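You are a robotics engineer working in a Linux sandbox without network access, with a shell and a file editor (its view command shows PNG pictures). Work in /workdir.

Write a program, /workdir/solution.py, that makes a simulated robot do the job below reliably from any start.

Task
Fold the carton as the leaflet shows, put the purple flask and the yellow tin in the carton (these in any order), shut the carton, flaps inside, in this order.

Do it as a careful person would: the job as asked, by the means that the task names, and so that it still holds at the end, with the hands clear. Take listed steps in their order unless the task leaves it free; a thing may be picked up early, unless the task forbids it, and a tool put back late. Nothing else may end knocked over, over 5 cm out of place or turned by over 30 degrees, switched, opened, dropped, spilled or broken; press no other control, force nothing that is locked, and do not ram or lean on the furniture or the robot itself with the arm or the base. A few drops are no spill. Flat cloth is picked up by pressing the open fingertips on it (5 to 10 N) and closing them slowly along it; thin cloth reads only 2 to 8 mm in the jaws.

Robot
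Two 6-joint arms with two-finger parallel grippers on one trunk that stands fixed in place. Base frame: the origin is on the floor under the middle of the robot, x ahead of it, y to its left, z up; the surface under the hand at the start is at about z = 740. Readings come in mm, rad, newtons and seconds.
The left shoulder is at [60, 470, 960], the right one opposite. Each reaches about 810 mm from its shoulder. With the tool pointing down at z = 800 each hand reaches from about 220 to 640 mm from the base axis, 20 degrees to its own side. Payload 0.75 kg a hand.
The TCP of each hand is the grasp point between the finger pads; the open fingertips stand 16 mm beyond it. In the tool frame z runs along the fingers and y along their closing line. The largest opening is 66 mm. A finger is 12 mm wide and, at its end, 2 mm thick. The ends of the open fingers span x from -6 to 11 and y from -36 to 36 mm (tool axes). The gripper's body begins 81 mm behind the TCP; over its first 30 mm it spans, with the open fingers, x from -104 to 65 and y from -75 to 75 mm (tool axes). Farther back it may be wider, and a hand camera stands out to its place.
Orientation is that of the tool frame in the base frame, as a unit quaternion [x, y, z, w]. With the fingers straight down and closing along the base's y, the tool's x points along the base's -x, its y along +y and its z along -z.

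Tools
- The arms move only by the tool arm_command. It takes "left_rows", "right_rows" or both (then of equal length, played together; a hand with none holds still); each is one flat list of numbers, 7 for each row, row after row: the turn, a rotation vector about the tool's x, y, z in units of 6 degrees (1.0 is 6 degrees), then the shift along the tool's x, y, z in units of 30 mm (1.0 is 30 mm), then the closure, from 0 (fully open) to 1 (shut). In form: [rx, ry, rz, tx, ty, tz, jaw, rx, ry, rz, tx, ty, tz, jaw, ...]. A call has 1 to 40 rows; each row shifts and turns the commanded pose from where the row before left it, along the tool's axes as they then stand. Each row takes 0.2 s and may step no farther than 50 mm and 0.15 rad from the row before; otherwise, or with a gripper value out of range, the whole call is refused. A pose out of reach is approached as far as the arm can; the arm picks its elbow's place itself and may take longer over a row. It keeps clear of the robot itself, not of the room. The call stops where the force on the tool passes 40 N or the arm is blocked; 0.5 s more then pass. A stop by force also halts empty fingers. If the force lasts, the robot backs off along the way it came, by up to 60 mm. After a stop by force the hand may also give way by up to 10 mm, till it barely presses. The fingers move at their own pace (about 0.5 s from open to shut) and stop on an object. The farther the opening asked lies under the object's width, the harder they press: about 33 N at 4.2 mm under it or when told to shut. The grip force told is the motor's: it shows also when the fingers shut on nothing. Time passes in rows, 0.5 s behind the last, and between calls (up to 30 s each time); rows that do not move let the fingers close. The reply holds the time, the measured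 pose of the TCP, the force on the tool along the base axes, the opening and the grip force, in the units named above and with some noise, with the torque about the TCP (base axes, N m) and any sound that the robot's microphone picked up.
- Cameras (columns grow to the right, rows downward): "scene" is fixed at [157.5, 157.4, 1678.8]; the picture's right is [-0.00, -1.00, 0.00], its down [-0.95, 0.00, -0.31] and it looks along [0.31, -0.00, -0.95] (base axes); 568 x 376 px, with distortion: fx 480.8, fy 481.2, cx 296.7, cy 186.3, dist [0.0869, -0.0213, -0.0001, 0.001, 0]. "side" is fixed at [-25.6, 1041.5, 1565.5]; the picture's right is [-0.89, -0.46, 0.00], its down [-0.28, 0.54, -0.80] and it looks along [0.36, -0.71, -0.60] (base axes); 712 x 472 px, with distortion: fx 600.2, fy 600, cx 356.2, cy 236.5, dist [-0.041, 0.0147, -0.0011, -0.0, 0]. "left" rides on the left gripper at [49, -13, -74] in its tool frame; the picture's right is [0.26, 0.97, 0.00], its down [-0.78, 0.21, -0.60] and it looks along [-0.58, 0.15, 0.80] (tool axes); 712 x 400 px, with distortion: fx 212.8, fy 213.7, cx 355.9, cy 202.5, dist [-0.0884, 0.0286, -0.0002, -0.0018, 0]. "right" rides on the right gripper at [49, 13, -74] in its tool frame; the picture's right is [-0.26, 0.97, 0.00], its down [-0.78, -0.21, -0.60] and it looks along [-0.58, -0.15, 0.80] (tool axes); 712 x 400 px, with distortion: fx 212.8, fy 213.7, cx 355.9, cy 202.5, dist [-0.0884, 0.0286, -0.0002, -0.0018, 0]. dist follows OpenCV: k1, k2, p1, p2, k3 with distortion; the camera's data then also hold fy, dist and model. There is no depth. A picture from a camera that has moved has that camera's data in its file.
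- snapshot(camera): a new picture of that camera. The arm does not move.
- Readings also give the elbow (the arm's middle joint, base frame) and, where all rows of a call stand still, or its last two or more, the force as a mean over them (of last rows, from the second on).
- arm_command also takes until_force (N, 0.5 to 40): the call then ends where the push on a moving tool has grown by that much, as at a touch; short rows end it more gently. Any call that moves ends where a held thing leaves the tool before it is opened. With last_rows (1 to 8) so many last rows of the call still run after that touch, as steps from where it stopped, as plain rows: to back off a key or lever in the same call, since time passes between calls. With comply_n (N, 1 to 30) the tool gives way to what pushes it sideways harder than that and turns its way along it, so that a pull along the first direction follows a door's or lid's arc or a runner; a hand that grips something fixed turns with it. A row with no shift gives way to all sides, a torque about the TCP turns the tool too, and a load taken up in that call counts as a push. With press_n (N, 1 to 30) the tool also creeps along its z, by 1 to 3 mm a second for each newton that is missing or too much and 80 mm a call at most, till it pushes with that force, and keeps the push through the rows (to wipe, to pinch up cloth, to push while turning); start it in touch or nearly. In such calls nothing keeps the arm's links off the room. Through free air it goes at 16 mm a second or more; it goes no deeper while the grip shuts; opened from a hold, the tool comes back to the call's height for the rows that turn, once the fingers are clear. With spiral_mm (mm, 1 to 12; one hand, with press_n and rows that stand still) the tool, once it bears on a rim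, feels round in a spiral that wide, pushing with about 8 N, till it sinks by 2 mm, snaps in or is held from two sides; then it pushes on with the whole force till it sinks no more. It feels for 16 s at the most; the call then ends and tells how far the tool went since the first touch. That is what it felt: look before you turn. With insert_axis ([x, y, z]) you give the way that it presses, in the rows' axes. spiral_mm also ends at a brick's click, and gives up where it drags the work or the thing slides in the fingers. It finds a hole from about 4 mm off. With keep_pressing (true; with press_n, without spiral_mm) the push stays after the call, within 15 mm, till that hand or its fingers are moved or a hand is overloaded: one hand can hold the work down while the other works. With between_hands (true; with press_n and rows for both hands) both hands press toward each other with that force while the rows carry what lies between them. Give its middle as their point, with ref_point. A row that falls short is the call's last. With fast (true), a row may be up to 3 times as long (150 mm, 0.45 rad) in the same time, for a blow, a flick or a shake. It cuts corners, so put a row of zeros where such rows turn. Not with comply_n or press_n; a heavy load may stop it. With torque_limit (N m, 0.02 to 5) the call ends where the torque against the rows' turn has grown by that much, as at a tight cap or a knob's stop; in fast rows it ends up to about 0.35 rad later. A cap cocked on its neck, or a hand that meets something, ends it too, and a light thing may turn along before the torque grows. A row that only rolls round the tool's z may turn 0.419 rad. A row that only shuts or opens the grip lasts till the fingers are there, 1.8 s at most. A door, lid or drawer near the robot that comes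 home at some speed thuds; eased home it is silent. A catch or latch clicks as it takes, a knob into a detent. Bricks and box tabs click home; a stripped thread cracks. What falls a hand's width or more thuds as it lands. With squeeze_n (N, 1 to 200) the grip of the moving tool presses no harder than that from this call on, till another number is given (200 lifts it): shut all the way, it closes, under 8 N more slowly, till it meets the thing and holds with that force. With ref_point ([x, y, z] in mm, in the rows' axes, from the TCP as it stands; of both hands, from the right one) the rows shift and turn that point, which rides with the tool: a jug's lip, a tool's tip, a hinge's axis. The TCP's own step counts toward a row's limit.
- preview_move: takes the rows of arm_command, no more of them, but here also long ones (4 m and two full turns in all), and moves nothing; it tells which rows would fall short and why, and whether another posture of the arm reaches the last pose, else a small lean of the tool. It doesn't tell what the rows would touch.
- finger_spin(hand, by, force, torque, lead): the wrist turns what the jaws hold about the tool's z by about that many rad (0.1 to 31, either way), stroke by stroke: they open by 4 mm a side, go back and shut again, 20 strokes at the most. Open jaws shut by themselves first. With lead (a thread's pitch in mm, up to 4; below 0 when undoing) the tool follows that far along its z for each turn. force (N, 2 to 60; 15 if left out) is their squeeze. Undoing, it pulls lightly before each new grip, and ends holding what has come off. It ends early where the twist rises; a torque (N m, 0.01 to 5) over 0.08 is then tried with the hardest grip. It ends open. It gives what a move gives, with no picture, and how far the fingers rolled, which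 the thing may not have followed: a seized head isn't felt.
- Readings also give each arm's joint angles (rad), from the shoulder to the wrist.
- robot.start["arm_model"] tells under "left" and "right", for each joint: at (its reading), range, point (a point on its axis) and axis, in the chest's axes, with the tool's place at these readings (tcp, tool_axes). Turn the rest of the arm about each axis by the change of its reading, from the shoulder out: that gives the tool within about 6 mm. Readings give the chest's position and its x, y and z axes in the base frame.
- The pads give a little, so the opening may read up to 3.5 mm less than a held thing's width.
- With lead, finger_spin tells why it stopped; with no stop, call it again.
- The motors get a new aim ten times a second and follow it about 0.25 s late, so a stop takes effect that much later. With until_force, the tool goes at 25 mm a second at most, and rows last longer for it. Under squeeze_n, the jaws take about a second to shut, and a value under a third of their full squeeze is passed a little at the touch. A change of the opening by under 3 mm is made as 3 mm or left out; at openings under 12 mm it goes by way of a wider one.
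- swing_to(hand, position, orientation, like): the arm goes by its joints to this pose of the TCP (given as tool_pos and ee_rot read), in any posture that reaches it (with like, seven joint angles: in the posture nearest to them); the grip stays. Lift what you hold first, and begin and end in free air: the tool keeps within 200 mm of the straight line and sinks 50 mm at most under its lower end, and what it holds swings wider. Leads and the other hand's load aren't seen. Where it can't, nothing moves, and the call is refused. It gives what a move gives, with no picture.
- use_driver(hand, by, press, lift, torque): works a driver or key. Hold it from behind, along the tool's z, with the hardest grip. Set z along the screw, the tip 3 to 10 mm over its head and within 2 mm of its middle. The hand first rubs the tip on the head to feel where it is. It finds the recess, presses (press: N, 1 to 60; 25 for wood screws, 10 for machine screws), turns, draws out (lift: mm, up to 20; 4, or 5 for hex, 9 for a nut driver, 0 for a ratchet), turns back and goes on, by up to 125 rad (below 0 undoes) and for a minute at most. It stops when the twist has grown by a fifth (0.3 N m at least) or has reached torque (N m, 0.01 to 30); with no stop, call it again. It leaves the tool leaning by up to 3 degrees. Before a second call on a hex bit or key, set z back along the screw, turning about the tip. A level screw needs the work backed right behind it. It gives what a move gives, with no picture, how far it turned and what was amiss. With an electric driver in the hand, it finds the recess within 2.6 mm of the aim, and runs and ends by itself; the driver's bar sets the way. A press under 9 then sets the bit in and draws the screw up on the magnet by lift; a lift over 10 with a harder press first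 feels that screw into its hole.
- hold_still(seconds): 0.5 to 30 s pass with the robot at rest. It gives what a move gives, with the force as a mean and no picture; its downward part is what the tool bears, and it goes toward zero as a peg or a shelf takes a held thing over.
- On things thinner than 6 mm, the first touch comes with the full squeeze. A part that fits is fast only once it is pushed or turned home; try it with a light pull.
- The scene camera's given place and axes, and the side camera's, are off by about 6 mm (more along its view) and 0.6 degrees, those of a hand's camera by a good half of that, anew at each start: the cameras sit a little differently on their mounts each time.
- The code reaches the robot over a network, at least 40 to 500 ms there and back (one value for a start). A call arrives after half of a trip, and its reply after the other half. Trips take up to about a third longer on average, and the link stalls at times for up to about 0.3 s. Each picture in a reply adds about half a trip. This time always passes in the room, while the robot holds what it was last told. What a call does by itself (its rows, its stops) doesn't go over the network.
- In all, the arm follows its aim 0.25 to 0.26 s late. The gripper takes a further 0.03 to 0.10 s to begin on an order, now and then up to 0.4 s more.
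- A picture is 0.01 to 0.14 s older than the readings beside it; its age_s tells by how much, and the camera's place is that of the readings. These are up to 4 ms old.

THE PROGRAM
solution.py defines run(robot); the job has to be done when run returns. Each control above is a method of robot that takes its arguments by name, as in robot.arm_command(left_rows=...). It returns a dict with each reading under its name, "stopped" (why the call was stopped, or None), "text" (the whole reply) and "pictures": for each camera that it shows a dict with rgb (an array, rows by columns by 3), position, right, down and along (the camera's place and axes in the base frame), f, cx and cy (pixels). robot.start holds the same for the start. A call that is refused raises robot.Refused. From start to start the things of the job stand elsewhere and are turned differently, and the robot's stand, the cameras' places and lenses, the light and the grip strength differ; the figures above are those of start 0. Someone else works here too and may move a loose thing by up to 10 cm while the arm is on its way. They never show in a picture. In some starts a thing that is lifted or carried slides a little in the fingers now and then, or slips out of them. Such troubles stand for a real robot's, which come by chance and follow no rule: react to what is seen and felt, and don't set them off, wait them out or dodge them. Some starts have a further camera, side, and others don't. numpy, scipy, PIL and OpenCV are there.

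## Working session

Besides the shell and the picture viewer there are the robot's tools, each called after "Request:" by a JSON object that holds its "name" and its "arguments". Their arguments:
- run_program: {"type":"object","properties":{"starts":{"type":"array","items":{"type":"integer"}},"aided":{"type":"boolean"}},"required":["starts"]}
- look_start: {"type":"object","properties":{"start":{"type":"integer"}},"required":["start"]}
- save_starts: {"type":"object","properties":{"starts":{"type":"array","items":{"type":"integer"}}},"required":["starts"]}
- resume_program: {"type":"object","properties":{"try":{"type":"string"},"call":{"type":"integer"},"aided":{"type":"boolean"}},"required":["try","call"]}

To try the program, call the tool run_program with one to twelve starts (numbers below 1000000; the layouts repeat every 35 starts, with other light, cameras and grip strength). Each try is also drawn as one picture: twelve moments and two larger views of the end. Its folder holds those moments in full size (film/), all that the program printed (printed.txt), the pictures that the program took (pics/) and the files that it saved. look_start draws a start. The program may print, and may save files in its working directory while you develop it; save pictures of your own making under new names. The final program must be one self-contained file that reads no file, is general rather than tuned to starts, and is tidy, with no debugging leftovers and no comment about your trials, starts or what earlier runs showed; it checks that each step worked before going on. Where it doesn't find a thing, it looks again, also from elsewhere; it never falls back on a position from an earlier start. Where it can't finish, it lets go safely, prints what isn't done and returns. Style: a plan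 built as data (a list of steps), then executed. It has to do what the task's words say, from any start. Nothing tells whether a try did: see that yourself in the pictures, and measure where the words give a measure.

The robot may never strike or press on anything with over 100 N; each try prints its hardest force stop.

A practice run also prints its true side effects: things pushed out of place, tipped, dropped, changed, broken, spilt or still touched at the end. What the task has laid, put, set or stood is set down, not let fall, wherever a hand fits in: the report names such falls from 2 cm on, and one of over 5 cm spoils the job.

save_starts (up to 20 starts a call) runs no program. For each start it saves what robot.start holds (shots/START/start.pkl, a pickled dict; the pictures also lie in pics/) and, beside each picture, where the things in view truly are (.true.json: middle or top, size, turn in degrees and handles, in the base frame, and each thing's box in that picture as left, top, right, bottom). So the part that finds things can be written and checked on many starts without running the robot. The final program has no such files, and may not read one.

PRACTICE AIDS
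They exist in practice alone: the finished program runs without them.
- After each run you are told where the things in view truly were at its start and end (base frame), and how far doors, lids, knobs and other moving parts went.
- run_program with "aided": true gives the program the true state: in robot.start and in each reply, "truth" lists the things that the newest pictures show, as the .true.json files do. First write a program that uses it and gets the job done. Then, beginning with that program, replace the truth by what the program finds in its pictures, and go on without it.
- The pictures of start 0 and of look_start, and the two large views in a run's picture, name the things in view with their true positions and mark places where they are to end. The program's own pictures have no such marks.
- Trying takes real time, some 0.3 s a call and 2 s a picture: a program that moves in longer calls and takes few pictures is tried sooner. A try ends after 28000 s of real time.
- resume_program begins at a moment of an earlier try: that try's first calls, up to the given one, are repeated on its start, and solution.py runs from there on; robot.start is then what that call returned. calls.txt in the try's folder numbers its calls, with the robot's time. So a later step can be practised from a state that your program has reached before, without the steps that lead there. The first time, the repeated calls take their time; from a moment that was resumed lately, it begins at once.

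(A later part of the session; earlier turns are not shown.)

View /workdir/runs/091_start53/film.png

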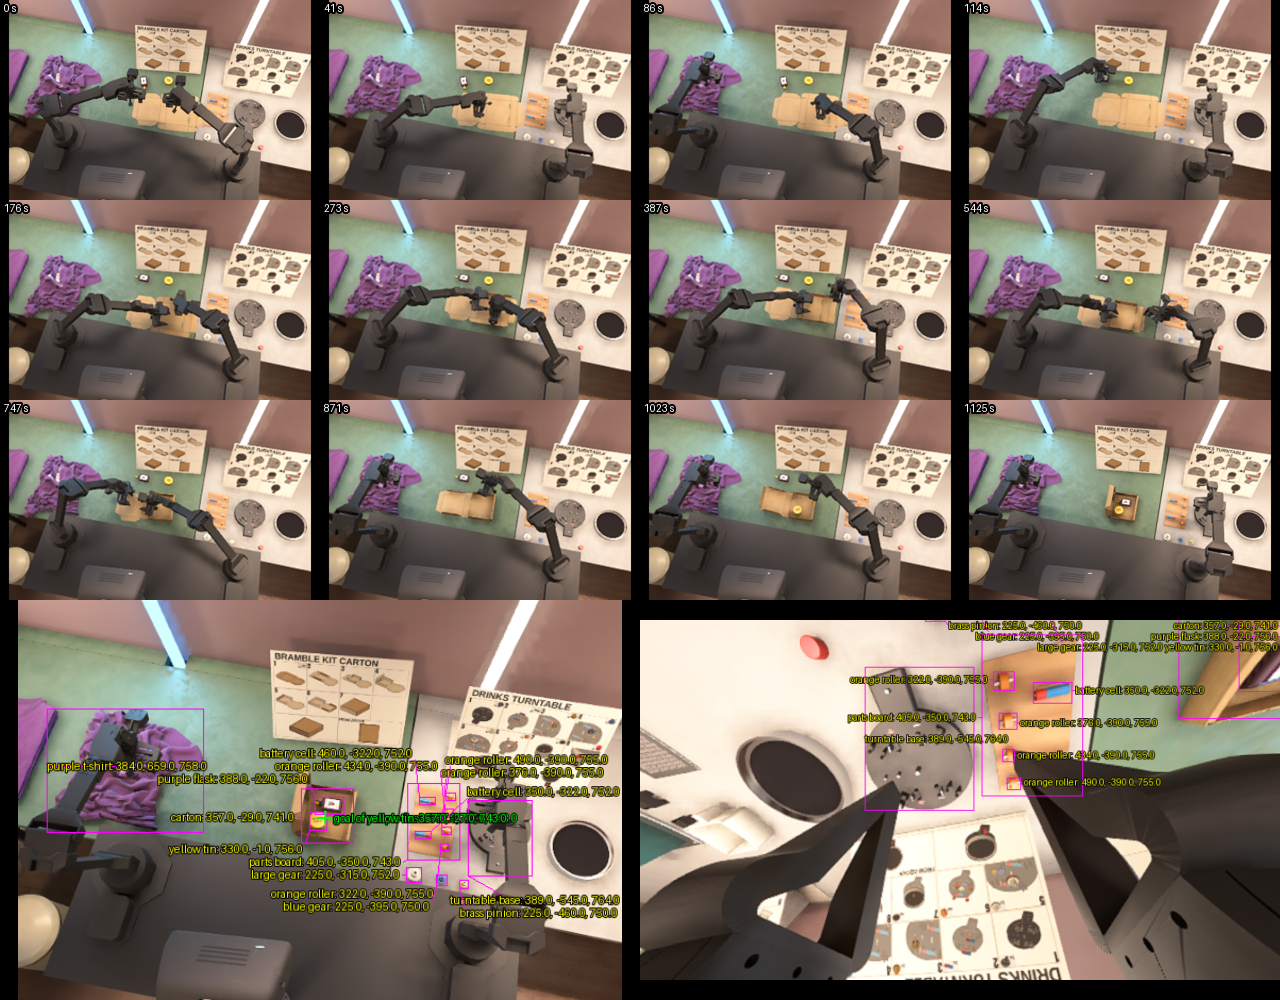

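```bash
cd /workdir; wc -l src/*.py; cat src/1_base.py src/2_things.py
```

```text
   85 src/1_base.py
   93 src/2_things.py
  219 src/3_vision.py
  252 src/4_arm.py
  153 src/5_eyes.py
  232 src/6_hands.py
  534 src/7_job.py
   64 src/8_plan.py
 1632 total
"""Folds a mailer carton, puts the purple flask and the yellow tin in it and shuts it.

Lengths are in mm, forces in N and angles in degrees, but for the joints' (rad). In the carton's own frame the
origin lies under the middle of its floor, Y points to the lid and X across, away from the robot.
"""
import copy
import math
import re
from collections import namedtuple

import cv2
import numpy as np
from scipy.optimize import least_squares
from scipy.spatial.transform import Rotation as Rot

X, Y, Z = np.eye(3)
TABLE = 740.0
TRUNK = 178.0


class Trouble(Exception):
    """A step did not go as it should."""


def expect(condition, complaint):
    if not condition:
        raise Trouble(complaint)


# ---------------------------------------------------------------- geometry

def sin(angle):
    return np.sin(np.radians(angle))


def cos(angle):
    return np.cos(np.radians(angle))


def unit(v):
    return np.asarray(v, float) / np.linalg.norm(v)


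def spun(vector):
    return cv2.Rodrigues(np.asarray(vector, float))[0]


def rot(axis, angle):
    return spun(unit(axis) * math.radians(angle))


def rotvec(R):
    return Rot.from_matrix(R).as_rotvec()


def squared_up(R):
    u, _, vt = np.linalg.svd(R)
    return u @ vt


def wrapped(angle):
    return (angle + 180) % 360 - 180


class Frame:
    """A place and heading on the table; called with points of its own, it gives them in the base frame."""

    def __init__(self, x, y, yaw=0.0):
        self.x, self.y, self.yaw = x, y, wrapped(yaw)
        self.origin, self.R = np.array([x, y, TABLE]), rot(Z, yaw)

    def __call__(self, *P):
        return self.origin + np.array(P[0] if len(P) == 1 else P, float) @ self.R.T

    def local(self, P):
        return (P - self.origin) @ self.R

    def moved(self, dx, dy, dyaw=0.0):
        return Frame(self.x + dx, self.y + dy, self.yaw + dyaw)

    def toward(self, other, share):
        return self.moved(*share * np.array([other.x - self.x, other.y - self.y, wrapped(other.yaw - self.yaw)]))

    def off(self, other):
        return math.hypot(other.x - self.x, other.y - self.y), abs(wrapped(other.yaw - self.yaw))


# ---------------------------------------------------------------- the things' shapes

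THICK = 2.8
HALF = THICK / 2

# An upright prism, hinged on its parent at a crease through point, from which it extends along way.
Part = namedtuple('Part', 'outline parent point way low high', defaults=(None, None, None, 0.0, THICK))


def mirrored(*half):
    return list(half) + [(-x, y) for x, y in reversed(half)]


def blank():
    parts = {
        'base': Part(mirrored((81.5, -74), (81.5, 74))),
        'front': Part(mirrored((81.5, -112), (81.5, -74)), 'base', -74 * Y, -Y),
        'top': Part(mirrored((79, -119), (79, -112)), 'front', -112 * Y, -Y),
        'inner': Part(mirrored((28, -154), (29, -157.5), (61, -157.5), (62, -154), (76, -154), (78.5, -119)),
                      'top', -119 * Y, -Y),
        'back': Part(mirrored((81.5, 74), (81.5, 112)), 'base', 74 * Y, Y),
        'lid': Part(mirrored((77, 112), (77, 250)), 'back', 112 * Y, Y),
        'flap': Part(mirrored((73, 250), (61, 280)), 'lid', 250 * Y, Y),
    }
    for s, where in ((1, 'far'), (-1, 'near')):
        def flipped(*points):
            return [(s * x, y) for x, y in points]
        side = where + ' side'
        parts[side] = Part(flipped((81.5, -71), (119.5, -71), (119.5, 71), (81.5, 71)), 'base', 81.5 * s * X, s * X)
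        parts[where + ' front ear'] = Part(
            flipped((84.5, -118.5), (107.5, -118.5), (118, -99), (118, -71), (84.5, -71)), side, -71 * Y, -Y)
        parts[where + ' back ear'] = Part(
            flipped((84.5, 117), (107.5, 117), (118, 98), (118, 71), (84.5, 71)), side, 71 * Y, Y)
        parts[where + ' wing'] = Part(
            flipped((77, 119), (85, 122.5), (92, 129), (99, 139), (106.5, 153), (106.5, 231), (77, 244)),
            'lid', 77 * s * X, s * X)
    return parts


FLASK = {'body': Part(mirrored((18, -31), (21, -28), (21, 27), (17, 31)), high=26),
         'cap': Part(mirrored((9, 31), (9, 56)), low=6, high=20)}
TIN = {'body': Part([(26.5 * cos(a), 26.5 * sin(a)) for a in range(0, 360, 15)], high=26)}


class Thing:
    """Hinged prisms with a place on the table, their outlines kept as close-set points."""

    def __init__(self, name, parts):
        self.name, self.parts = name, parts
        self.frame, self.angles = None, dict.fromkeys(parts, 0.0)
        rows = []
        for k, part in enumerate(parts.values()):
            corners = np.array(part.outline, float)
            for a, b in zip(corners, np.roll(corners, -1, 0)):
                n = max(1, round(np.linalg.norm(b - a) / 4))
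                rows += [(k, i > 0 or n == 1, *a + (b - a) * i / n, *unit(b - a), part.low, part.high) for i in range(n)]
        rows = np.array(rows)
        self.owner, self.plain = rows[:, 0].astype(int), rows[:, 1] > 0
        self.flat = np.array([rows[:, [2, 3, 6]], rows[:, [2, 3, 7]], np.c_[rows[:, 2:4] + rows[:, 4:6], rows[:, 6]]])

    def borne_by(self, *names):
        """Tells for each point whether it moves with one of these hinges."""
        names = set(names)
        for name, part in self.parts.items():
            if part.parent in names:
                names.add(name)
        return np.array([name in names for name in self.parts])[self.owner]

    def shape(self, angles=None):
        """The points of the lower faces, of the upper faces and a step along the outline, in the thing's frame."""
        angles, placed = {**self.angles, **(angles or {})}, {}
        for name, part in self.parts.items():
            R, t = placed.get(part.parent, (np.eye(3), np.zeros(3)))
            if part.parent:
                T = spun(math.radians(angles[name]) * np.array([part.way[1], -part.way[0], 0]))
                pivot = part.point + HALF * Z
                R, t = R @ T, t + R @ (pivot - T @ pivot)
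            placed[name] = R, t
        R, t = (np.array(v)[self.owner] for v in zip(*placed.values()))
        return np.einsum('nij,knj->kni', R, self.flat) + t

    def draw(self, uv, size, chosen=None):
        """The mask of the parts whose lower and upper outlines lie at these pixels."""
        mask = np.zeros(size, np.uint8)
        for k, part in enumerate(self.parts.values()):
            own = self.owner == k
            if chosen is None or chosen[own][0]:
                for s in np.linspace(0, 1, 2 + int((part.high - part.low) / 6)):
                    outline = np.clip(uv[0, own] * (1 - s) + uv[1, own] * s, -3000, 3000)
                    cv2.fillPoly(mask, [np.round(outline * 8).astype(np.int32)], 1, shift=3)
        return mask
```

```bash
cd /workdir; cat src/4_arm.py src/6_hands.py
```

```text
# ---------------------------------------------------------------- the arms

HANDS = ('left', 'right')
JOINTS = [0, 1, 3, 4, 5, 6]
OPENING = 66.0
TIP = np.array([2.5, 0, 16])
FINGER = np.array([(x, y, z) for z, xs, ys in ((16, (-3, 8), (0, 2)), (-50, (-15, 22), (-3, 38)), (-75, (-25, 22), (-5, 45)))
                   for x in xs for y in ys], float)

# Per joint: stiffness (N m/rad), sag under the arm's weight (rad/N m), the friction's dead band (rad, and rad/N m),
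# the give that the readings miss (rad/N m) and the load's share in turning the friction round.
STIFF = np.array([150, 265, 240, 55, 90, 15.])
SAG = np.array([0, 2.4, 1.5, 5, 2, 0]) / 1000
BAND = np.array([3, 8, 4, 3, 4.6, 3.8]) / 1000
BAND_LOAD = np.array([0, 1.2, 1, 0, 0, 0]) / 1000
FLEX = np.radians([0, -.025, .06, .1, .05, 0])
GIVE = np.array([1, 1, 1.5, 2, 2, 2]) / 1000


def attitude(toward, tilt, camera):
    """The tool leans by tilt from straight down, its fingers toward one way, its camera on another side."""
    z = unit(toward) * sin(tilt) - Z * cos(tilt)
    x = unit(camera - z * np.dot(camera, z))
    return np.column_stack([x, np.cross(z, x), z])


def fingertip(R, way, gap=OPENING):
    """The inner edge of the end of that finger which lies toward way, in the tool's frame."""
    return TIP + np.sign(R[:, 1] @ way) * gap / 2 * Y


class Chain:
    """An arm's kinematics."""

    def __init__(self, model, chest):
        self.at = np.array(model['at'])[JOINTS]
        self.range = np.array(model['range'])[JOINTS]
        self.point = np.array(model['point'])[JOINTS] + chest
        self.axis = np.array([unit(model['axis'][j]) for j in JOINTS])
        self.tcp = np.array(model['tcp']) + chest
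        self.R = squared_up(np.array(model['tool_axes']).T)

    def forward(self, q):
        """The tool's place and axes, its Jacobian and a point of each joint."""
        R, t, points, axes = np.eye(3), np.zeros(3), np.empty((6, 3)), np.empty((6, 3))
        for j in range(6):
            points[j], axes[j] = R @ self.point[j] + t, R @ self.axis[j]
            R = R @ spun(self.axis[j] * (q[j] - self.at[j]))
            t = points[j] - R @ self.point[j]
        p = R @ self.tcp + t
        return p, R @ self.R, np.vstack([np.cross(axes, p - points).T, axes.T]), points

    def inverse(self, p, R, q):
        scale = np.array([1, 1, 1, 200, 200, 200.])
        for _ in range(60):
            p1, R1, J, _ = self.forward(q)
            miss = np.r_[p - p1, cv2.Rodrigues(R @ R1.T)[0].ravel()] * scale
            if np.linalg.norm(miss) < .02:
                break
            J = J * scale[:, None]
            step = np.linalg.solve(J.T @ J + 20 * np.eye(6), J.T @ miss)
            q = np.clip(q + step / max(1, np.abs(step).max() / .3), *self.range.T)
        return q, np.linalg.norm(miss)

    def weight(self, q):
        """The torques (N m) that the arm's own weight puts on its joints."""
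        _, R, J, points = self.forward(q)
        shoulder, elbow, wrist = points[[1, 2, 4]]
        places = np.array([shoulder, shoulder + .74 * (elbow - shoulder), elbow + .35 * (wrist - elbow),
                           elbow + .84 * (wrist - elbow), wrist + R[:, 2] * 47, wrist + R[:, 2] * 95 - R[:, 0] * 12])
        masses = np.array([0, .8, .79, .32, .41, .75])[:, None]
        moment = np.cumsum((masses * places)[::-1], 0)[::-1] - np.cumsum(masses[::-1], 0)[::-1] * points
        return -9.81e-3 * (J[3] * moment[:, 1] - J[4] * moment[:, 0])


class Arm:
    """Turns wishes for a point of the tool (place, force) into rows, allowing for sag, friction and give.

    q holds the joints as read and aim as wished, way how far each one's friction has turned round, and offset their
    error as last seen. The fingers are told the lesser of gap, which the moves reckon with, and clench.
    """

    def __init__(self, name, start):
        self.name, self.side = name, 1 if name == 'left' else -1
        self.chain = Chain(start['arm_model'][name], np.array(start['chest position']))
        self.calibrated, self.offset, self.way, self.load = np.zeros((4, 6))
        self.tip, self.gap, self.clench, self.force, self.rows = TIP, OPENING, OPENING, np.zeros(3), []
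        (p, R), (eye, axes) = self.read(start), View.given(start['pictures'][name])
        self.given_mount = self.mount = R.T @ (eye - p), axes @ R
        self.aim, self.sent = self.q, (p, R, 0)

    def read(self, reply):
        p, R = np.array(reply[self.name + '_tool_pos']), Rot.from_quat(reply[self.name + '_ee_rot']).as_matrix()
        self.q = self.chain.inverse(p, R, np.array(reply[self.name + '_joint angles'])[JOINTS])[0]
        self.opening = reply[self.name + '_opening']
        return p, R

    def pose(self, q):
        return self.chain.forward(q + self.offset + FLEX * self.chain.weight(q))[:3]

    def wish(self):
        p, R, _ = self.pose(self.aim)
        return p + R @ self.tip

    def lag(self):
        """From where the tool's point is wished to where it is."""
        p, R, _ = self.pose(self.q)
        return p + R @ self.tip - self.wish()

    def stretch(self, P, R):
        """How far from its shoulder, seen from above, the wrist is when the fingertips are at P."""
        return np.linalg.norm((P - 216 * R[:, 2] - self.chain.point[1])[..., :2], axis=-1)

    def solve(self, p, R, q):
        q, miss = self.chain.inverse(p, R, q + self.offset)
        q = q - self.offset
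        return q - FLEX * self.chain.weight(q), miss

    def posture(self, p, R):
        way = p - 200 * R[:, 2] - self.chain.point[1]
        waist = -self.side * math.atan2(way[1], way[0])
        found = [self.solve(p, R, np.array([waist, .5, 1.5, a, .9, b])) for a in (-.8, .8) for b in (-1.5, 1.5)]
        return min([q for q, miss in found if miss < 1 and q[4] > 0], key=lambda q: abs(q[3]) + .3 * abs(q[5]), default=None)

    def jaw(self):
        return np.clip(1 - min(self.gap, self.clench) / OPENING, 0, 1)

    def row(self, q, gap, force):
        """Queues the command that brings the joints to q against the arm's weight, their friction and this force."""
        _, R, J, _ = self.chain.forward(q)
        g = self.chain.weight(q)
        load = J.T @ np.r_[force, np.cross(R @ self.tip, force)] / 1000
        self.way = np.clip(self.way + (q - self.aim + GIVE * (load - self.load)) / .0007, -1, 1)
        self.aim, self.gap, self.force, self.load = q, gap, force, load
        p1, R1 = self.chain.forward(q - SAG * g + (BAND + BAND_LOAD * np.abs(g)) * self.way + load / STIFF)[:2]
        p0, R0, _ = self.rows[-1] if self.rows else self.sent
        spin = rotvec(R0.T @ R1)
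        n = int(max(np.linalg.norm(spin) / .145, np.linalg.norm(p1 - p0) / 48)) + 1
        self.rows += [(p0 + (p1 - p0) * s, R0 @ spun(spin * s), self.jaw()) for s in np.arange(1, n + 1) / n]

    def to(self, P=None, R=None, tip=None, gap=None, force=None, step=20, rows=1):
        """Queues a straight move of the tool's point tip to P, the force on the work changing evenly."""
        p0, R0, _ = self.pose(self.aim)
        tip0, gap0, force0 = self.tip, self.gap, self.force
        gap = gap0 if gap is None else gap
        if tip is None:
            tip = tip0 * [1, (gap + 1e-6) / (gap0 + 1e-6), 1]
        else:
            tip0 = np.array(tip, float) * [1, (gap0 + 1e-6) / (gap + 1e-6), 1]
        P0 = p0 + R0 @ tip0
        P, R = P0 if P is None else P, R0 if R is None else R
        force = force0 if force is None else np.array(force, float)
        spin = rotvec(R0.T @ R)
        n = math.ceil(max(rows, np.linalg.norm(P - P0) / step, np.linalg.norm(spin) / .08,
                          np.linalg.norm(force - force0) / 4) - 1e-6)
        for s in np.arange(1, n + 1) / n:
            Rk, self.tip = R0 @ spun(spin * s), tip0 + (tip - tip0) * s
            q, miss = self.solve(P0 + (P - P0) * s - Rk @ self.tip, Rk, self.aim)
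            expect(miss < 1, f'the {self.name} hand cannot reach {P.round()}')
            self.row(q, gap0 + (gap - gap0) * s, force0 + (force - force0) * s)

    def swing(self, P, R, tip=TIP, gap=OPENING):
        """Queues a move through free air along which the joints turn evenly."""
        self.tip = np.array(tip, float)
        q0, q1 = self.aim, self.posture(P - R @ self.tip, R)
        expect(q1 is not None, f'the {self.name} hand cannot reach {P.round()}')
        n = math.ceil(max(1, np.abs((q1 - q0) / [.07, .07, .08, .12, .12, .12]).max()))
        for s in np.arange(1, n + 1) / n:
            self.row(q0 + (q1 - q0) * s, gap, np.zeros(3))

    def wait(self, rows):
        self.rows += [(*(self.rows[-1] if self.rows else self.sent)[:2], self.jaw())] * rows

    def encode(self, rows):
        flat = []
        for p, R, jaw in rows:
            p0, R0, _ = self.sent
            flat += [*np.degrees(rotvec(R0.T @ R)) / 6, *R0.T @ (p - p0) / 30, jaw]
            self.sent = p, R, jaw
        return [float(v) for v in flat]


class Rig:
    """Both arms and the link to the robot."""

    def __init__(self, robot):
        self.robot, self.clicks = robot, 0
        self.arms = [Arm(name, robot.start) for name in HANDS]

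    def listen(self, reply):
        self.clicks += len(re.findall(r'\bclick\b', reply['text']))
        return reply

    def read(self, reply):
        self.listen(reply)
        for arm in self.arms:
            arm.read(reply)

    def command(self, poses):
        """Makes these the poses that the arms' next rows count from; a stop of either arm undoes that for both."""
        for _ in range(3):
            stops = []
            for arm, (p, R, *_) in zip(self.arms, poses):
                arm.sent = p, R, arm.jaw()
                reply = self.robot.swing_to(hand=arm.name, position=p.tolist(), like=np.insert(arm.q, 2, 0).tolist(),
                                            orientation=Rot.from_matrix(R).as_quat().tolist())
                self.read(reply)
                stops.append(reply['stopped'])
            if not any(stops):
                return
        raise Trouble('the arms do not come to rest')

    def anchor(self):
        """Drops what is queued and starts afresh from where the hands are."""
        for arm in self.arms:
            arm.aim, arm.force, arm.rows = arm.q, np.zeros(3), []
            arm.way, arm.load = np.zeros((2, 6))
        self.command([arm.chain.forward(arm.q - SAG * arm.chain.weight(arm.q)) for arm in self.arms])

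    def align(self):
        n = max(len(arm.rows) for arm in self.arms)
        for arm in self.arms:
            arm.wait(n - len(arm.rows))
        return n

    def play(self, carrying=False, **options):
        """Sends the queued rows. Card that gives way in the jaws stops a call; the rest is then sent again."""
        moving = [arm for arm in self.arms if arm.rows]
        n, first, rows = self.align(), 0, {}
        for arm in self.arms:
            rows[arm], arm.rows = arm.rows, []
        while first < n:
            reply = self.robot.arm_command(
                **{arm.name + '_rows': arm.encode(rows[arm][first:first + 40]) for arm in moving}, **options)
            self.read(reply)
            if 'left the tool' in (reply['stopped'] or '') and not carrying:
                first += max(int(re.search(r'row (\d+)', reply['text'])[1]) - 1, 1)
                self.command([rows[arm][first - 1] for arm in self.arms])
            else:
                expect(not reply['stopped'], f"a move was cut short: {reply['stopped']}")
                expect('out of reach' not in reply['text'], 'a move went out of reach')
                first += 40

    def pause(self, seconds):
        self.play()
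        self.read(self.robot.hold_still(seconds=seconds))

    def picture(self, camera):
        self.play()
        return self.listen(self.robot.snapshot(camera=camera))['pictures'][camera]


# ---------------------------------------------------------------- what the hands can do

class Crease(namedtuple('Crease', 'name point out width stiff', defaults=(4.5,))):
    """A point of a crease and the panel beyond it; stiff is the push at its edge per 100 degrees."""

    def axes(self, angle):
        return self.out * cos(angle) + Z * sin(angle), Z * cos(angle) - self.out * sin(angle)

    def outside(self, angle, reach):
        """The point of the panel's outer face that far from the crease."""
        along, across = self.axes(angle)
        return self.point + Z * HALF + along * reach - across * HALF


class Hands:
    """Moves that the job's steps are made of."""

    def __init__(self, robot):
        self.rig = Rig(robot)
        self.eyes = Eyes(self.rig)
        self.left, self.right = self.rig.arms
        self.angles = self.eyes.carton.angles

    @property
    def frame(self):
        return self.eyes.carton.frame

    def other(self, arm):
        return self.right if arm is self.left else self.left

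    def nearer(self, P):
        return self.left if P[1] > 0 else self.right

    def rise(self, arm, height):
        if arm.force.any():
            arm.to(force=[0, 0, 0])
        P = arm.wish()
        if P[2] < TABLE + height - 5:
            arm.to(np.r_[P[:2], TABLE + height], step=15)

    def park(self, *arms):
        """Takes the hands, one after the other, up and out to their own sides."""
        for arm in arms:
            P = np.array([330, arm.side * 470, TABLE + 230])
            if np.linalg.norm(arm.wish() - P) > 30:
                self.rig.align()
                self.rise(arm, 120)
                arm.swing(P, attitude(X, 0, -X))
        self.rig.align()

    def views(self):
        """Views of the whole work place, for as long as they are asked for: the fixed cameras', then the hands'."""
        self.park(*self.rig.arms)
        for camera in self.eyes.twists:
            yield self.eyes.fixed_view(camera)
        for x in (330, 440):
            for arm in self.rig.arms:
                arm.swing(np.array([x, arm.side * 90, TABLE + 230]), attitude(X, 18, -X))
                arm.wait(2)
                view = self.eyes.hand_view(arm)
                self.park(arm)
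                yield view

    def find(self, *things):
        for view in self.views():
            things = [thing for thing in things if not self.eyes.spot(view, thing)]
            if not things:
                return view
        raise Trouble(f'the {things[0].name} is not to be seen')

    def hover(self, spot, camera=None):
        """Brings the nearer hand's camera over a spot of the carton, the other hand being parked."""
        arm = self.nearer(self.frame(*spot, 0))
        camera = arm.side * Y if camera is None else camera
        self.rig.align()
        self.rise(arm, 120)
        arm.swing(self.frame(*spot, 135), self.frame.R @ attitude(-camera, 10, camera))
        arm.wait(2)
        return arm

    def inspect(self, names, spot, camera=None):
        """Looks how far these creases are bent; the hands must be off the carton."""
        self.park(self.other(self.nearer(self.frame(*spot, 0))))
        arm = self.hover(spot, camera)
        view = self.eyes.look(arm, *names)
        self.park(arm)
        return [self.eyes.measure(view, name) for name in names]

    def hold(self, arm, spot, tilt=45, gap=OPENING, press=20):
        """Presses both fingertips on the carton, coming from the arm's own side."""
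        R = attitude(-arm.side * Y, tilt, arm.side * Y)
        arm.swing(self.frame(*spot, 110), rot(Z, np.clip(self.frame.yaw, -6, 6)) @ R, [8, 0, 16], gap)
        arm.to(self.frame(*spot, 50))
        arm.wait(2)
        self.eyes.look(arm)
        arm.to(self.frame(*spot, 15), rot(Z, np.clip(self.frame.yaw, -6, 6)) @ R)
        arm.to(self.frame(*spot, THICK), step=4)
        arm.to(force=-press * Z)
        self.rig.align()

    def prise(self, arm, c, camera, peak, firmly):
        """Lifts a flat panel a little: one finger pins the card, the other squeezes the edge and the hand rolls."""
        f, out = self.frame, self.frame.R @ c.out
        edge, squeeze = f(c.outside(0, c.width)), min(2.45 * c.stiff, 11)

        def hand(roll, gap, way):
            R = f.R @ attitude(c.out, roll, camera)
            return R, fingertip(R, way, gap), gap

        arm.to(edge + 5 * out + 8 * Z, *hand(-5, OPENING, out))
        arm.to(edge + 5 * out, step=4)
        arm.to(force=-4 * Z)
        arm.to(edge, force=-4 * Z - 4 * out, step=2)
        arm.to(force=-18 * Z - 4 * out)
        for k in range(1, 9):
            arm.to(edge, *hand(-5 + .8 * k, OPENING - 3.2 * k, out))
            arm.wait(2)
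            self.rig.play(squeeze_n=squeeze)
            gripped = arm.opening > arm.gap + 2.5
            if gripped:
                break
        if gripped:
            pin, lead = c.outside(0, c.width - arm.opening) + Z * THICK, .8 * k - 2.8
            arm.clench = arm.opening - (14 if firmly else 10)
            for angle in np.linspace(0, peak, math.ceil(peak / 6) + 1):
                v = c.outside(angle, c.width) - pin
                roll = math.degrees(math.atan2(v[2], v @ c.out)) + .4 * (angle == 0) + lead
                arm.to(f(pin), *hand(roll, np.linalg.norm(v), -out), force=-20 * Z - min(peak, squeeze - 3) * out, rows=2)
            arm.wait(min(peak // 2, 10))
            self.rig.play(squeeze_n=squeeze + 3 * firmly)
            gripped = arm.opening > arm.clench + 1.5
            arm.clench = arm.opening - 1.5
            arm.to(force=-13 * Z - 4 * out)
        arm.clench = OPENING
        arm.to(gap=min(arm.opening + 3, OPENING), force=-6 * Z, rows=4)
        arm.to(gap=OPENING, rows=4)
        arm.to(edge + 5 * out + (4 + c.width * sin(peak)) * Z, force=[0, 0, 0], tip=hand(0, OPENING, out)[1])
        self.rig.play()
        arm.to(edge + 6 * out + 25 * Z, *hand(-5, OPENING, out))
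        arm.wait(2)
        self.rig.play(squeeze_n=200)
        return gripped

    def lift_edge(self, arm, c, camera, peaks=(30,) * 4):
        """Comes to a panel's edge and sees to it that a fingertip fits under it.

        A narrow panel is eased first with a small lift, which gives the finger a deeper bite for the full one.
        """
        R = self.frame.R @ attitude(c.out, -5, camera)
        arm.swing(self.frame(c.outside(0, c.width + 6) + 100 * Z), R, fingertip(R, self.frame.R @ c.out))
        arm.to(self.frame(c.outside(0, c.width + 6) + 25 * Z))
        arm.wait(2)
        if self.angles[c.name] > 8 and self.eyes.measure(self.eyes.look(arm, c.name), c.name) > 20:
            return
        self.angles[c.name] = 0
        for peak in peaks:
            self.eyes.look(arm)
            if self.prise(arm, c, camera, peak, firmly=peak > peaks[0]) and peak == max(peaks):
                self.angles[c.name] = 12
                self.eyes.look(arm)
                return
        raise Trouble(f'the edge of the {c.name} does not come up')

    def sweep(self, arm, c, hand, first, last):
        """Carries a raised panel from one angle to another with a fingertip that comes from under its edge."""
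        f, most = self.frame, c.width / 2 - 6
        for angle in np.linspace(first, last, int(abs(last - first) / 7) + 2):
            along, across = c.axes(angle)
            depth = np.interp(angle, [45, 80], [min(c.outside(first, c.width)[2], most), most])
            P = c.outside(angle, c.width) - depth * (Z + c.out * .17 if angle < 80 else along)
            force = c.stiff * angle / 100 * across - np.interp(angle, [10, 40, 75], [5, 4, 0]) * along
            arm.to(f(P), *hand(angle), force=f.R @ force * (last > first), step=6, rows=6 if angle == first < last else 1)

    def overbend(self, arm, c, hand, peak):
        """Bends a raised panel so far past its place, and so long, that it springs back to that place."""
        f, holder, first = self.frame, self.other(arm), min(self.angles[c.name], 60)
        peak += 8 * (first > 30)
        holder.to(force=-20 * Z + 3 * f.R @ c.out)
        arm.to(f(c.outside(0, c.width + 6) + 8 * Z), *hand(first))
        arm.to(f(c.outside(0, c.width + 4) + Z), step=2)
        self.sweep(arm, c, hand, first, peak)
        self.rig.pause(5)
        self.sweep(arm, c, hand, peak, .55 * peak)
        arm.to(arm.wish() + f.R @ c.out * 6)
        self.rise(arm, 70)
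        holder.to(force=-20 * Z)
        self.angles[c.name] = .63 * (peak - 12)
        self.rig.play()

    def open_hand(self, c, camera):
        """For sweep: the outer of the open fingers pushes, the other one stands over the carton."""
        def hand(angle):
            R = self.frame.R @ rot(np.cross(camera, Z), np.interp(angle, [15, 70], [0, 15])) @ attitude(-c.out, 6, camera)
            return R, fingertip(R, self.frame.R @ c.out), OPENING
        return hand

    def shut_hand(self, arm, c, camera):
        """For sweep: the shut fingers push from outside. The hand is first turned that way."""
        def hand(angle):
            R = self.frame.R @ attitude(-c.out, np.interp(angle, [30, 100], [30, 40]), camera)
            return R, TIP, 0
        arm.to(self.frame(c.outside(0, c.width + 12) + 45 * Z))
        arm.swing(self.frame(c.outside(0, c.width + 12) + 40 * Z), *hand(0))
        return hand

    def turn_ear(self, arm, s, peak):
        """Bends the ear at this arm's end of a side wall (s: 1 for the far one); the other finger backs that wall."""
        t = arm.side

        def pose(angle, wide=0, backed=False):
            R = self.frame.R @ rot(Y, 6 * (s < 0)) @ attitude(-t * Y, 18, -t * Y)
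            pivot = np.array([s * np.interp(angle, [90, 130], [86, 82]), t * 71, 22])
            along, across = t * Y * cos(angle) - s * X * sin(angle), -t * Y * sin(angle) - s * X * cos(angle)
            P = pivot + along * (34 - .105 * angle) - across * 7.4 + s * X * (2.5 + wide)
            gap = np.interp(angle, [112, 140], [94, 82.4]) - s * P[0] if angle > 90 else 20 + angle / 9
            gap = 81.5 - s * P[0] if backed else gap
            return self.frame(P), R, fingertip(R, -s * self.frame.R[:, 0], gap), gap

        _, *hand = pose(0, 12)
        arm.swing(self.frame(55 * s, 105 * t, 95), *hand)
        arm.wait(2)
        self.eyes.look(arm)
        arm.to(pose(0, 12)[0] + 40 * Z)
        arm.to(*pose(0, 12), step=12)
        for angle in np.linspace(0, peak, 16):
            arm.to(*pose(angle))
        self.rig.pause(5)
        for angle in (140, 128, 116, 105, 95, 85, 75):
            arm.to(*pose(angle, backed=True), rows=2)
        self.rise(arm, 80)
```

```bash
cd /workdir; sed -n 1,290p src/7_job.py
```

```text
# ---------------------------------------------------------------- the job

# Where the carton may lie for some steps: how near to the robot, the areas that must be free (X from and to, Y from and
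# to), and where wrists pass (the arm's side, 0 for the nearer one; X; Y; how far from its shoulder it may be there).
Station = namedtuple('Station', 'nearest areas wrists')
LID_AREAS = [(-70, 85, 0, 283), (-70, 110, 119, 245)]
FOR_FAR_SIDE = Station(295, LID_AREAS + [(-70, 122, -160, 120), (120, 150, -45, 45)], [(0, 109, 25, 555)])
FOR_EARS = Station(358, LID_AREAS + [(-70, 122, -160, 120), (-135, -70, -40, 40)],
                   [(0, 6, 25, 555), (1, 98, 172, 572), (-1, 98, -172, 572), (1, 0, 138, 555), (-1, 0, -138, 555)])
FOR_FRONT = Station(278, LID_AREAS + [(-70, 85, -175, 0), (-45, 45, -215, -175)], [(-1, 0, 2, 565), (1, 0, 66, 555)])
FOR_LID = Station(350, LID_AREAS + [(-70, 85, -80, 0), (-120, 135, 175, 215), (-45, 45, 283, 400)],
                  [(1, 96, 195, 555), (1, 30, 88, 570), (1, 130, 153, 566), (-1, 0, -4, 555)])

SIDES = {'far': 1, 'near': -1}
BACK = Crease('back', 74 * Y, Y, 38)
GRIP = np.array([2.5, 0, 8])
WIDTH = {'yellow tin': 53, 'purple flask': 42}
BERTH = {'yellow tin': (-27, 27), 'purple flask': (30, -2)}

# Poses for calibration, by the left arm: the fingertips' place from the blank's middle, the lean, the camera's side.
POSES = [((0, 60, 140), X, 15, -X), ((-30, 90, 80), -Y, 35, -X), ((40, 40, 70), Y, 20, -X), ((60, 0, 90), X - Y, 30, Y - X),
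         ((10, -40, 70), -Y, 38, Y), ((50, 70, 80), X, 20, Y), ((-30, 20, 110), -X, 10, Y), ((-10, 110, 90), X, 0, -X),
         ((-30, 60, 90), X, 0, -Y), ((50, 10, 70), X, 25, -Y), ((0, 100, 70), -Y, 18, -Y)]


def on_lid(back, slope, reach, inward=0.0):
    """A point by the lid, that far from its crease, when the back wall and the lid make these angles with the table."""
    along, across = BACK.axes(slope)
    return BACK.point + Z * HALF + BACK.width * BACK.axes(back)[0] + reach * along + inward * across


def on_flap(back, slope, flap, reach, inward=0.0):
    along, across = BACK.axes(slope + flap)
    return on_lid(back, slope, 138) + reach * along + inward * across


class Job(Hands):
    """The steps. Each takes the work as it finds it, and raises Trouble unless it sees that it has done its part."""

    def survey(self):
        self.rig.anchor()
        self.find(self.eyes.carton, self.eyes.tin, self.eyes.flask)

    def calibrate(self):
        """Learns from pictures of the blank where the hands and the cameras really are."""
        eyes, sightings = self.eyes, []

        def from_above():
            view = eyes.fixed_view('scene')
            return fit(view, eyes.carton, self.frame, np.zeros((6, 6)), np.array([20, 20, 3]), steps=(1, 1, .5, .5)).frame

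        before = from_above()
        for arm in self.rig.arms:
            mirror = np.array([1, arm.side, 1])
            for place, toward, tilt, camera in POSES:
                R, P = attitude(toward * mirror, tilt, camera * mirror), self.frame(0, 50, 0) + place * mirror
                P[0] = np.clip(P[0], 290, 440)
                while arm.stretch(P, R) > 560:
                    P += [-2, arm.side * 4, 0]
                if arm.posture(P - R @ TIP, R) is not None:
                    arm.swing(P, R)
                    arm.wait(2)
                    sightings.append(eyes.sight(arm))
            self.park(arm)
            expect(sum(1 for s in sightings if s and s.arm is arm) > 4, f'the {arm.name} camera sees too little of the blank')
        expect(max(before.off(from_above())) < 2, 'the blank has been moved')
        eyes.carton.frame = calibrate(self.rig.arms, [s for s in sightings if s], self.frame)
        for camera, twist in eyes.twists.items():
            twist += fit(eyes.fixed_view(camera), eyes.carton, self.frame, np.diag([8] * 3 + [.012] * 3), np.zeros(3),
                         steps=(2, 2, 1, 1, .5)).twist

    def site(self, station, now):
        """The best place for the carton at a station, or the present one if that will do."""
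        room = self.eyes.room
        cost = np.maximum(station.nearest - room.x, 0.0)
        for side, dx, dy, reach in station.wrists:
            own = side or np.where(room.y > 0, 1, -1)
            x, y = self.left.chain.point[1, :2]
            cost += np.maximum(np.hypot(room.x + dx - x, room.y + (dy if side else own * dy) - own * y) - reach, 0)
        own = Map((-152, 156), (-400, 404), room.pitch)
        stencil = own.cover(station.areas, Frame(0, 0)).astype(np.float32) * room.pitch ** 2 / 200
        cost += cv2.filter2D(1.0 - self.eyes.free, -1, stencil, borderType=cv2.BORDER_REPLICATE)
        ease = cv2.GaussianBlur(cost, (0, 0), 1.6) + .02 * room.x + .004 * np.hypot(room.x - now.x, room.y - now.y)
        best = np.unravel_index(ease.argmin(), room.size)
        if abs(now.yaw) < 3 and sample(cost, room.cells(now.origin[None]))[0] < cost[best] + 4:
            return now
        return Frame(float(room.x[best]), float(room.y[best]))

    def work_zone(self, stations):
        """The room that the carton and the fingers will take up at these stations and between them."""
        room, carton, frame = self.eyes.room, self.eyes.carton, self.frame
        zone = np.zeros(room.size, bool)
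        for station in stations:
            target = self.site(station, frame)
            zone |= room.cover(station.areas, target)
            for share in np.linspace(0, 1, 8):
                zone |= carton.draw(room.cells(frame.toward(target, share)(carton.shape()[:2])), room.size) > 0
            frame = target
        return zone

    def make_room(self, *stations):
        """Sets the tin and the flask aside where they are in the way."""
        eyes = self.eyes
        for _ in range(4):
            eyes.chart(self.find(eyes.carton, eyes.tin, eyes.flask))
            zone = self.work_zone(stations)
            clear = eyes.room.clearance(zone)
            gaps = {item: sample(clear, eyes.room.cells(item.frame(item.shape()[0]))).min() for item in (eyes.tin, eyes.flask)}
            item = min(gaps, key=gaps.get)
            if gaps[item] > 6:
                return
            self.set_aside(item, zone)
        raise Trouble(f'the {item.name} stays in the way')

    def set_aside(self, item, zone):
        """Carries a thing to the nearest free spot from which the same hand can later take it to the carton."""
        room, other = self.eyes.room, self.eyes.flask if item is self.eyes.tin else self.eyes.tin
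        taken = other.draw(room.cells(other.frame(other.shape()[:2])), room.size)
        clear = np.minimum(room.clearance(zone | ~self.eyes.free), room.clearance(taken > 0) - 20)
        if item is self.eyes.flask:
            clear = cv2.erode(clear, np.ones((1, 70 // room.pitch)))
        spots = {}
        for arm in self.rig.arms:
            stretch = arm.stretch(room.points(), attitude(-arm.side * Y, 24, arm.side * Y))
            cost = np.maximum(WIDTH[item.name] / 2 + 18 - clear, 0) + np.maximum(stretch - 560, 0) + np.maximum(300 - room.x, 0)
            cost += .02 * np.hypot(room.x - item.frame.x, room.y - item.frame.y)
            spots[arm] = room.points(13).reshape(-1, 3)[cost.argmin()], 3 * cost.min()
        arm, tilt = self.pick_up(item, spots, 48)
        passed = np.linspace(item.frame.origin, spots[arm][0]) - other.frame.origin
        height = 10 if np.linalg.norm(passed, axis=1).min() > 120 else 34
        self.carry(arm, tilt, item, [arm.wish() + height * Z, spots[arm][0] + height * Z, spots[arm][0]])

    def grasps(self, item, targets, steepest):
        """The ways (arm, heading, tilt) to take a thing and to set it down at that arm's target, the easiest first."""
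        other, found = self.eyes.flask if item is self.eyes.tin else self.eyes.tin, []
        P, rim = item.frame(0, 0, 13), other.frame(other.shape()[1])
        skews = [(turn, 0) for turn in range(0, 360, 15)] if item is self.eyes.tin else [
            (end + skew, abs(skew)) for end in (0, 180) for skew in (0, -11, 11, -22, 22)]
        for arm, (target, cost) in targets.items():
            for turn, skew in skews:
                way = rot(Z, item.frame.yaw + turn) @ Y
                for tilt in range(12, steepest + 1, 6):
                    R, there = attitude(way, tilt, -way), attitude(-arm.side * Y, tilt, arm.side * Y)
                    low = [P + 40 * R[:, 1], P - 40 * R[:, 1]] + [P - 105 * way] * (tilt > 30)
                    crowded = min(np.linalg.norm((rim - point)[:, :2], axis=1).min() for point in low) < 18
                    if max(arm.stretch(P, R), np.max(arm.stretch(target, there))) < 572:
                        found.append((cost + tilt + 1.5 * skew + 60 * crowded + 8 * arm.side * way[1], arm, way, tilt, R))
        return ((arm, way, tilt) for _, arm, way, tilt, R in sorted(found, key=lambda grasp: grasp[0])
                if arm.posture(P - R @ GRIP, R) is not None)

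    def pick_up(self, item, targets, steepest):
        """Takes hold of a thing after a look from close by; gives the arm and the hand's tilt."""
        for _ in range(3):
            arm, way, tilt = next(self.grasps(item, targets, steepest), (None,) * 3)
            expect(arm, f'the {item.name} is out of reach')
            R, planned = attitude(way, tilt, -way), item.frame
            arm.swing(planned(0, 0, 130) - 50 * way, R, GRIP)
            arm.to(planned(0, 0, 13) - 75 * R[:, 2])
            arm.wait(2)
            expect(self.eyes.spot(self.eyes.hand_view(arm), item, planned, 110), f'the {item.name} has gone')
            shift, turn = planned.off(item.frame)
            if shift < 20 and (item is self.eyes.tin or turn < 15):
                break
            self.park(arm)
        else:
            raise Trouble(f'the {item.name} keeps moving')
        R = R if item is self.eyes.tin else rot(Z, item.frame.yaw - planned.yaw) @ R
        arm.to(item.frame(0, 0, 13) - 40 * R[:, 2], R)
        arm.to(item.frame(0, 0, 13), step=8)
        arm.wait(1)
        arm.to(gap=WIDTH[item.name], rows=4)
        arm.clench = 0
        arm.wait(3)
        self.rig.play()
        expect(abs(arm.opening - WIDTH[item.name] + 1) < 5, f'the {item.name} is not in the fingers')
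        return arm, tilt

    def carry(self, arm, tilt, item, path):
        """Takes the held thing along a path, turning it along the carton on the second leg, and sets it down."""
        start = arm.wish()
        try:
            arm.to(path[0], step=8)
            arm.to(path[1], attitude(-arm.side * Y, tilt, arm.side * Y))
            for P in path[2:-1]:
                arm.to(P)
            arm.to(path[-1] + 6 * Z, step=10)
            arm.to(path[-1], force=-2 * Z, step=3)
            self.rig.play(carrying=True)
            expect(arm.opening > WIDTH[item.name] - 6, f'the {item.name} has slipped out')
        except Trouble:
            self.rig.anchor()
            if arm.opening > WIDTH[item.name] - 6:
                self.rise(arm, 13 + 46)
                arm.to(start + 46 * Z)
                arm.to(start, step=8)
                self.rig.play(carrying=True)
            raise
        arm.clench = OPENING
        arm.to(gap=WIDTH[item.name] + 9, rows=3)
        arm.wait(2)
        self.rise(arm, 70)
        self.park(arm)

    def slide(self, station):
        """Slides and turns the carton to a station, under the fingertips of both hands."""
        walled = self.angles['front'] > 45
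        for _ in range(7):
            goal, spots = self.site(station, self.frame), {}
            if goal is self.frame:
                return
            for arm, y in ((self.left, 200), (self.right, 20 if walled else -135)):
                spots[arm] = np.clip(360 - (self.frame(0, y, 0) + goal(0, y, 0))[0] / 2, -55, 55) * (not walled), y
                self.hold(arm, spots[arm], tilt=26 if walled else 34, gap=12, press=10)
            start = before = self.frame
            shift, turn = start.off(goal)
            for share in np.linspace(0, 1, int(shift / 6 + turn / 2) + 3)[1:]:
                after = start.toward(goal, share)
                for arm, spot in spots.items():
                    arm.to(after(*spot, THICK), force=2.5 * unit(after(*spot, 0) - before(*spot, 0)) - 10 * Z)
                self.rig.align()
                before = after
            for arm in spots:
                arm.wait(2)
                self.rise(arm, 120)
            self.eyes.carton.frame = goal
            self.find(self.eyes.carton)
        raise Trouble('the carton does not slide to its place')

    def shortfall(self, outcome):
        """Looks at the creases that a step has to bend, and names those that rest short of their angle."""
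        angles = self.inspect(*outcome)
        return ', '.join(f'the {name} rests at {angle:.0f} degrees'
                         for (name, least), angle in zip(outcome.least.items(), angles) if angle < least)

    def fold_side(self, where):
        s, arm = SIDES[where], self.nearer(self.frame.origin)
        c, camera = Crease(where + ' side', np.array([81.5 * s, 25 * arm.side, 0]), s * X, 38), -arm.side * Y
        self.park(arm)
        self.hold(self.other(arm), (-20 * s, -25 * arm.side))
        self.lift_edge(arm, c, camera)
        self.overbend(arm, c, self.open_hand(c, camera), 143)
        self.angles.update({f'{where} {end} ear': -6 for end in ('front', 'back')})
        self.park(arm)

    def fold_ears(self, end):
        arm, names = self.left if end == 'back' else self.right, [f'{where} {end} ear' for where in SIDES]
        self.park(arm)
        self.hold(self.other(arm), (0, -5 * arm.side), tilt=40, gap=54)
        for name, s in zip(names, SIDES.values()):
            if self.angles[name] < 75:
                self.turn_ear(arm, s, 153 + 6 * (self.angles[name] > 45))
                self.angles[name] = 87
        self.park(arm)

    def curl_front(self):
        """Bends the inner wall and the strip that will be the front wall's top."""
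        arm, c = self.right, Crease('top', -112 * Y, -Y, 42, 3.2)
        self.park(self.left)
        self.lift_edge(arm, c, -X, (45,) * 4)
        hand = self.shut_hand(arm, c, -X)
        self.hold(self.left, (0, -78), gap=30)
        self.overbend(arm, c, hand, 120)
        self.park(arm, self.left)

    def astride(self, tilt, gap, way=-1):
        """The right hand's pose for the front wall, with the outer finger or the inner one as its point."""
        R = self.frame.R @ attitude(Y, tilt, -X)
        return R, fingertip(R, way * self.frame.R[:, 1], gap), gap

    def close_front(self):
        """Raises the front wall with one finger while the other rolls the inner wall over the ears."""
        arm, wall, hand = self.right, Crease('front', -74 * Y, -Y, 38), self.astride
        self.hold(self.left, (0, 40), gap=18)
        arm.swing(self.frame(0, -175, 110), *hand(40, OPENING))
        arm.to(self.frame(0, -165, 45))
        arm.wait(2)
        self.eyes.look(arm)
        f, self.rig.clicks = self.frame, 0
        arm.to(f(0, -130, 10), *hand(40, OPENING))
        arm.to(f(0, -120, 1), step=4)
        arm.to(f(0, -107, 1), force=f.R @ [0, 2, 0], step=4)
        for angle in range(20, 93, 8):
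            depth = np.interp(angle, [20, 46], [12, 0])
            P = wall.outside(angle, np.interp(angle, [20, 46], [38, 26])) + depth * np.array([0, sin(44), -cos(44)])
            arm.to(f(P), *hand(np.interp(angle, [40, 92], [40, 58]), OPENING), force=f.R @ wall.axes(angle)[1] * angle / 15, step=5)
        arm.to(f(0, -75.4, 28), *hand(58, 44), rows=3)
        self.rig.play(squeeze_n=14)
        expect(arm.lag()[2] < 8, 'the finger has caught on the front wall')
```

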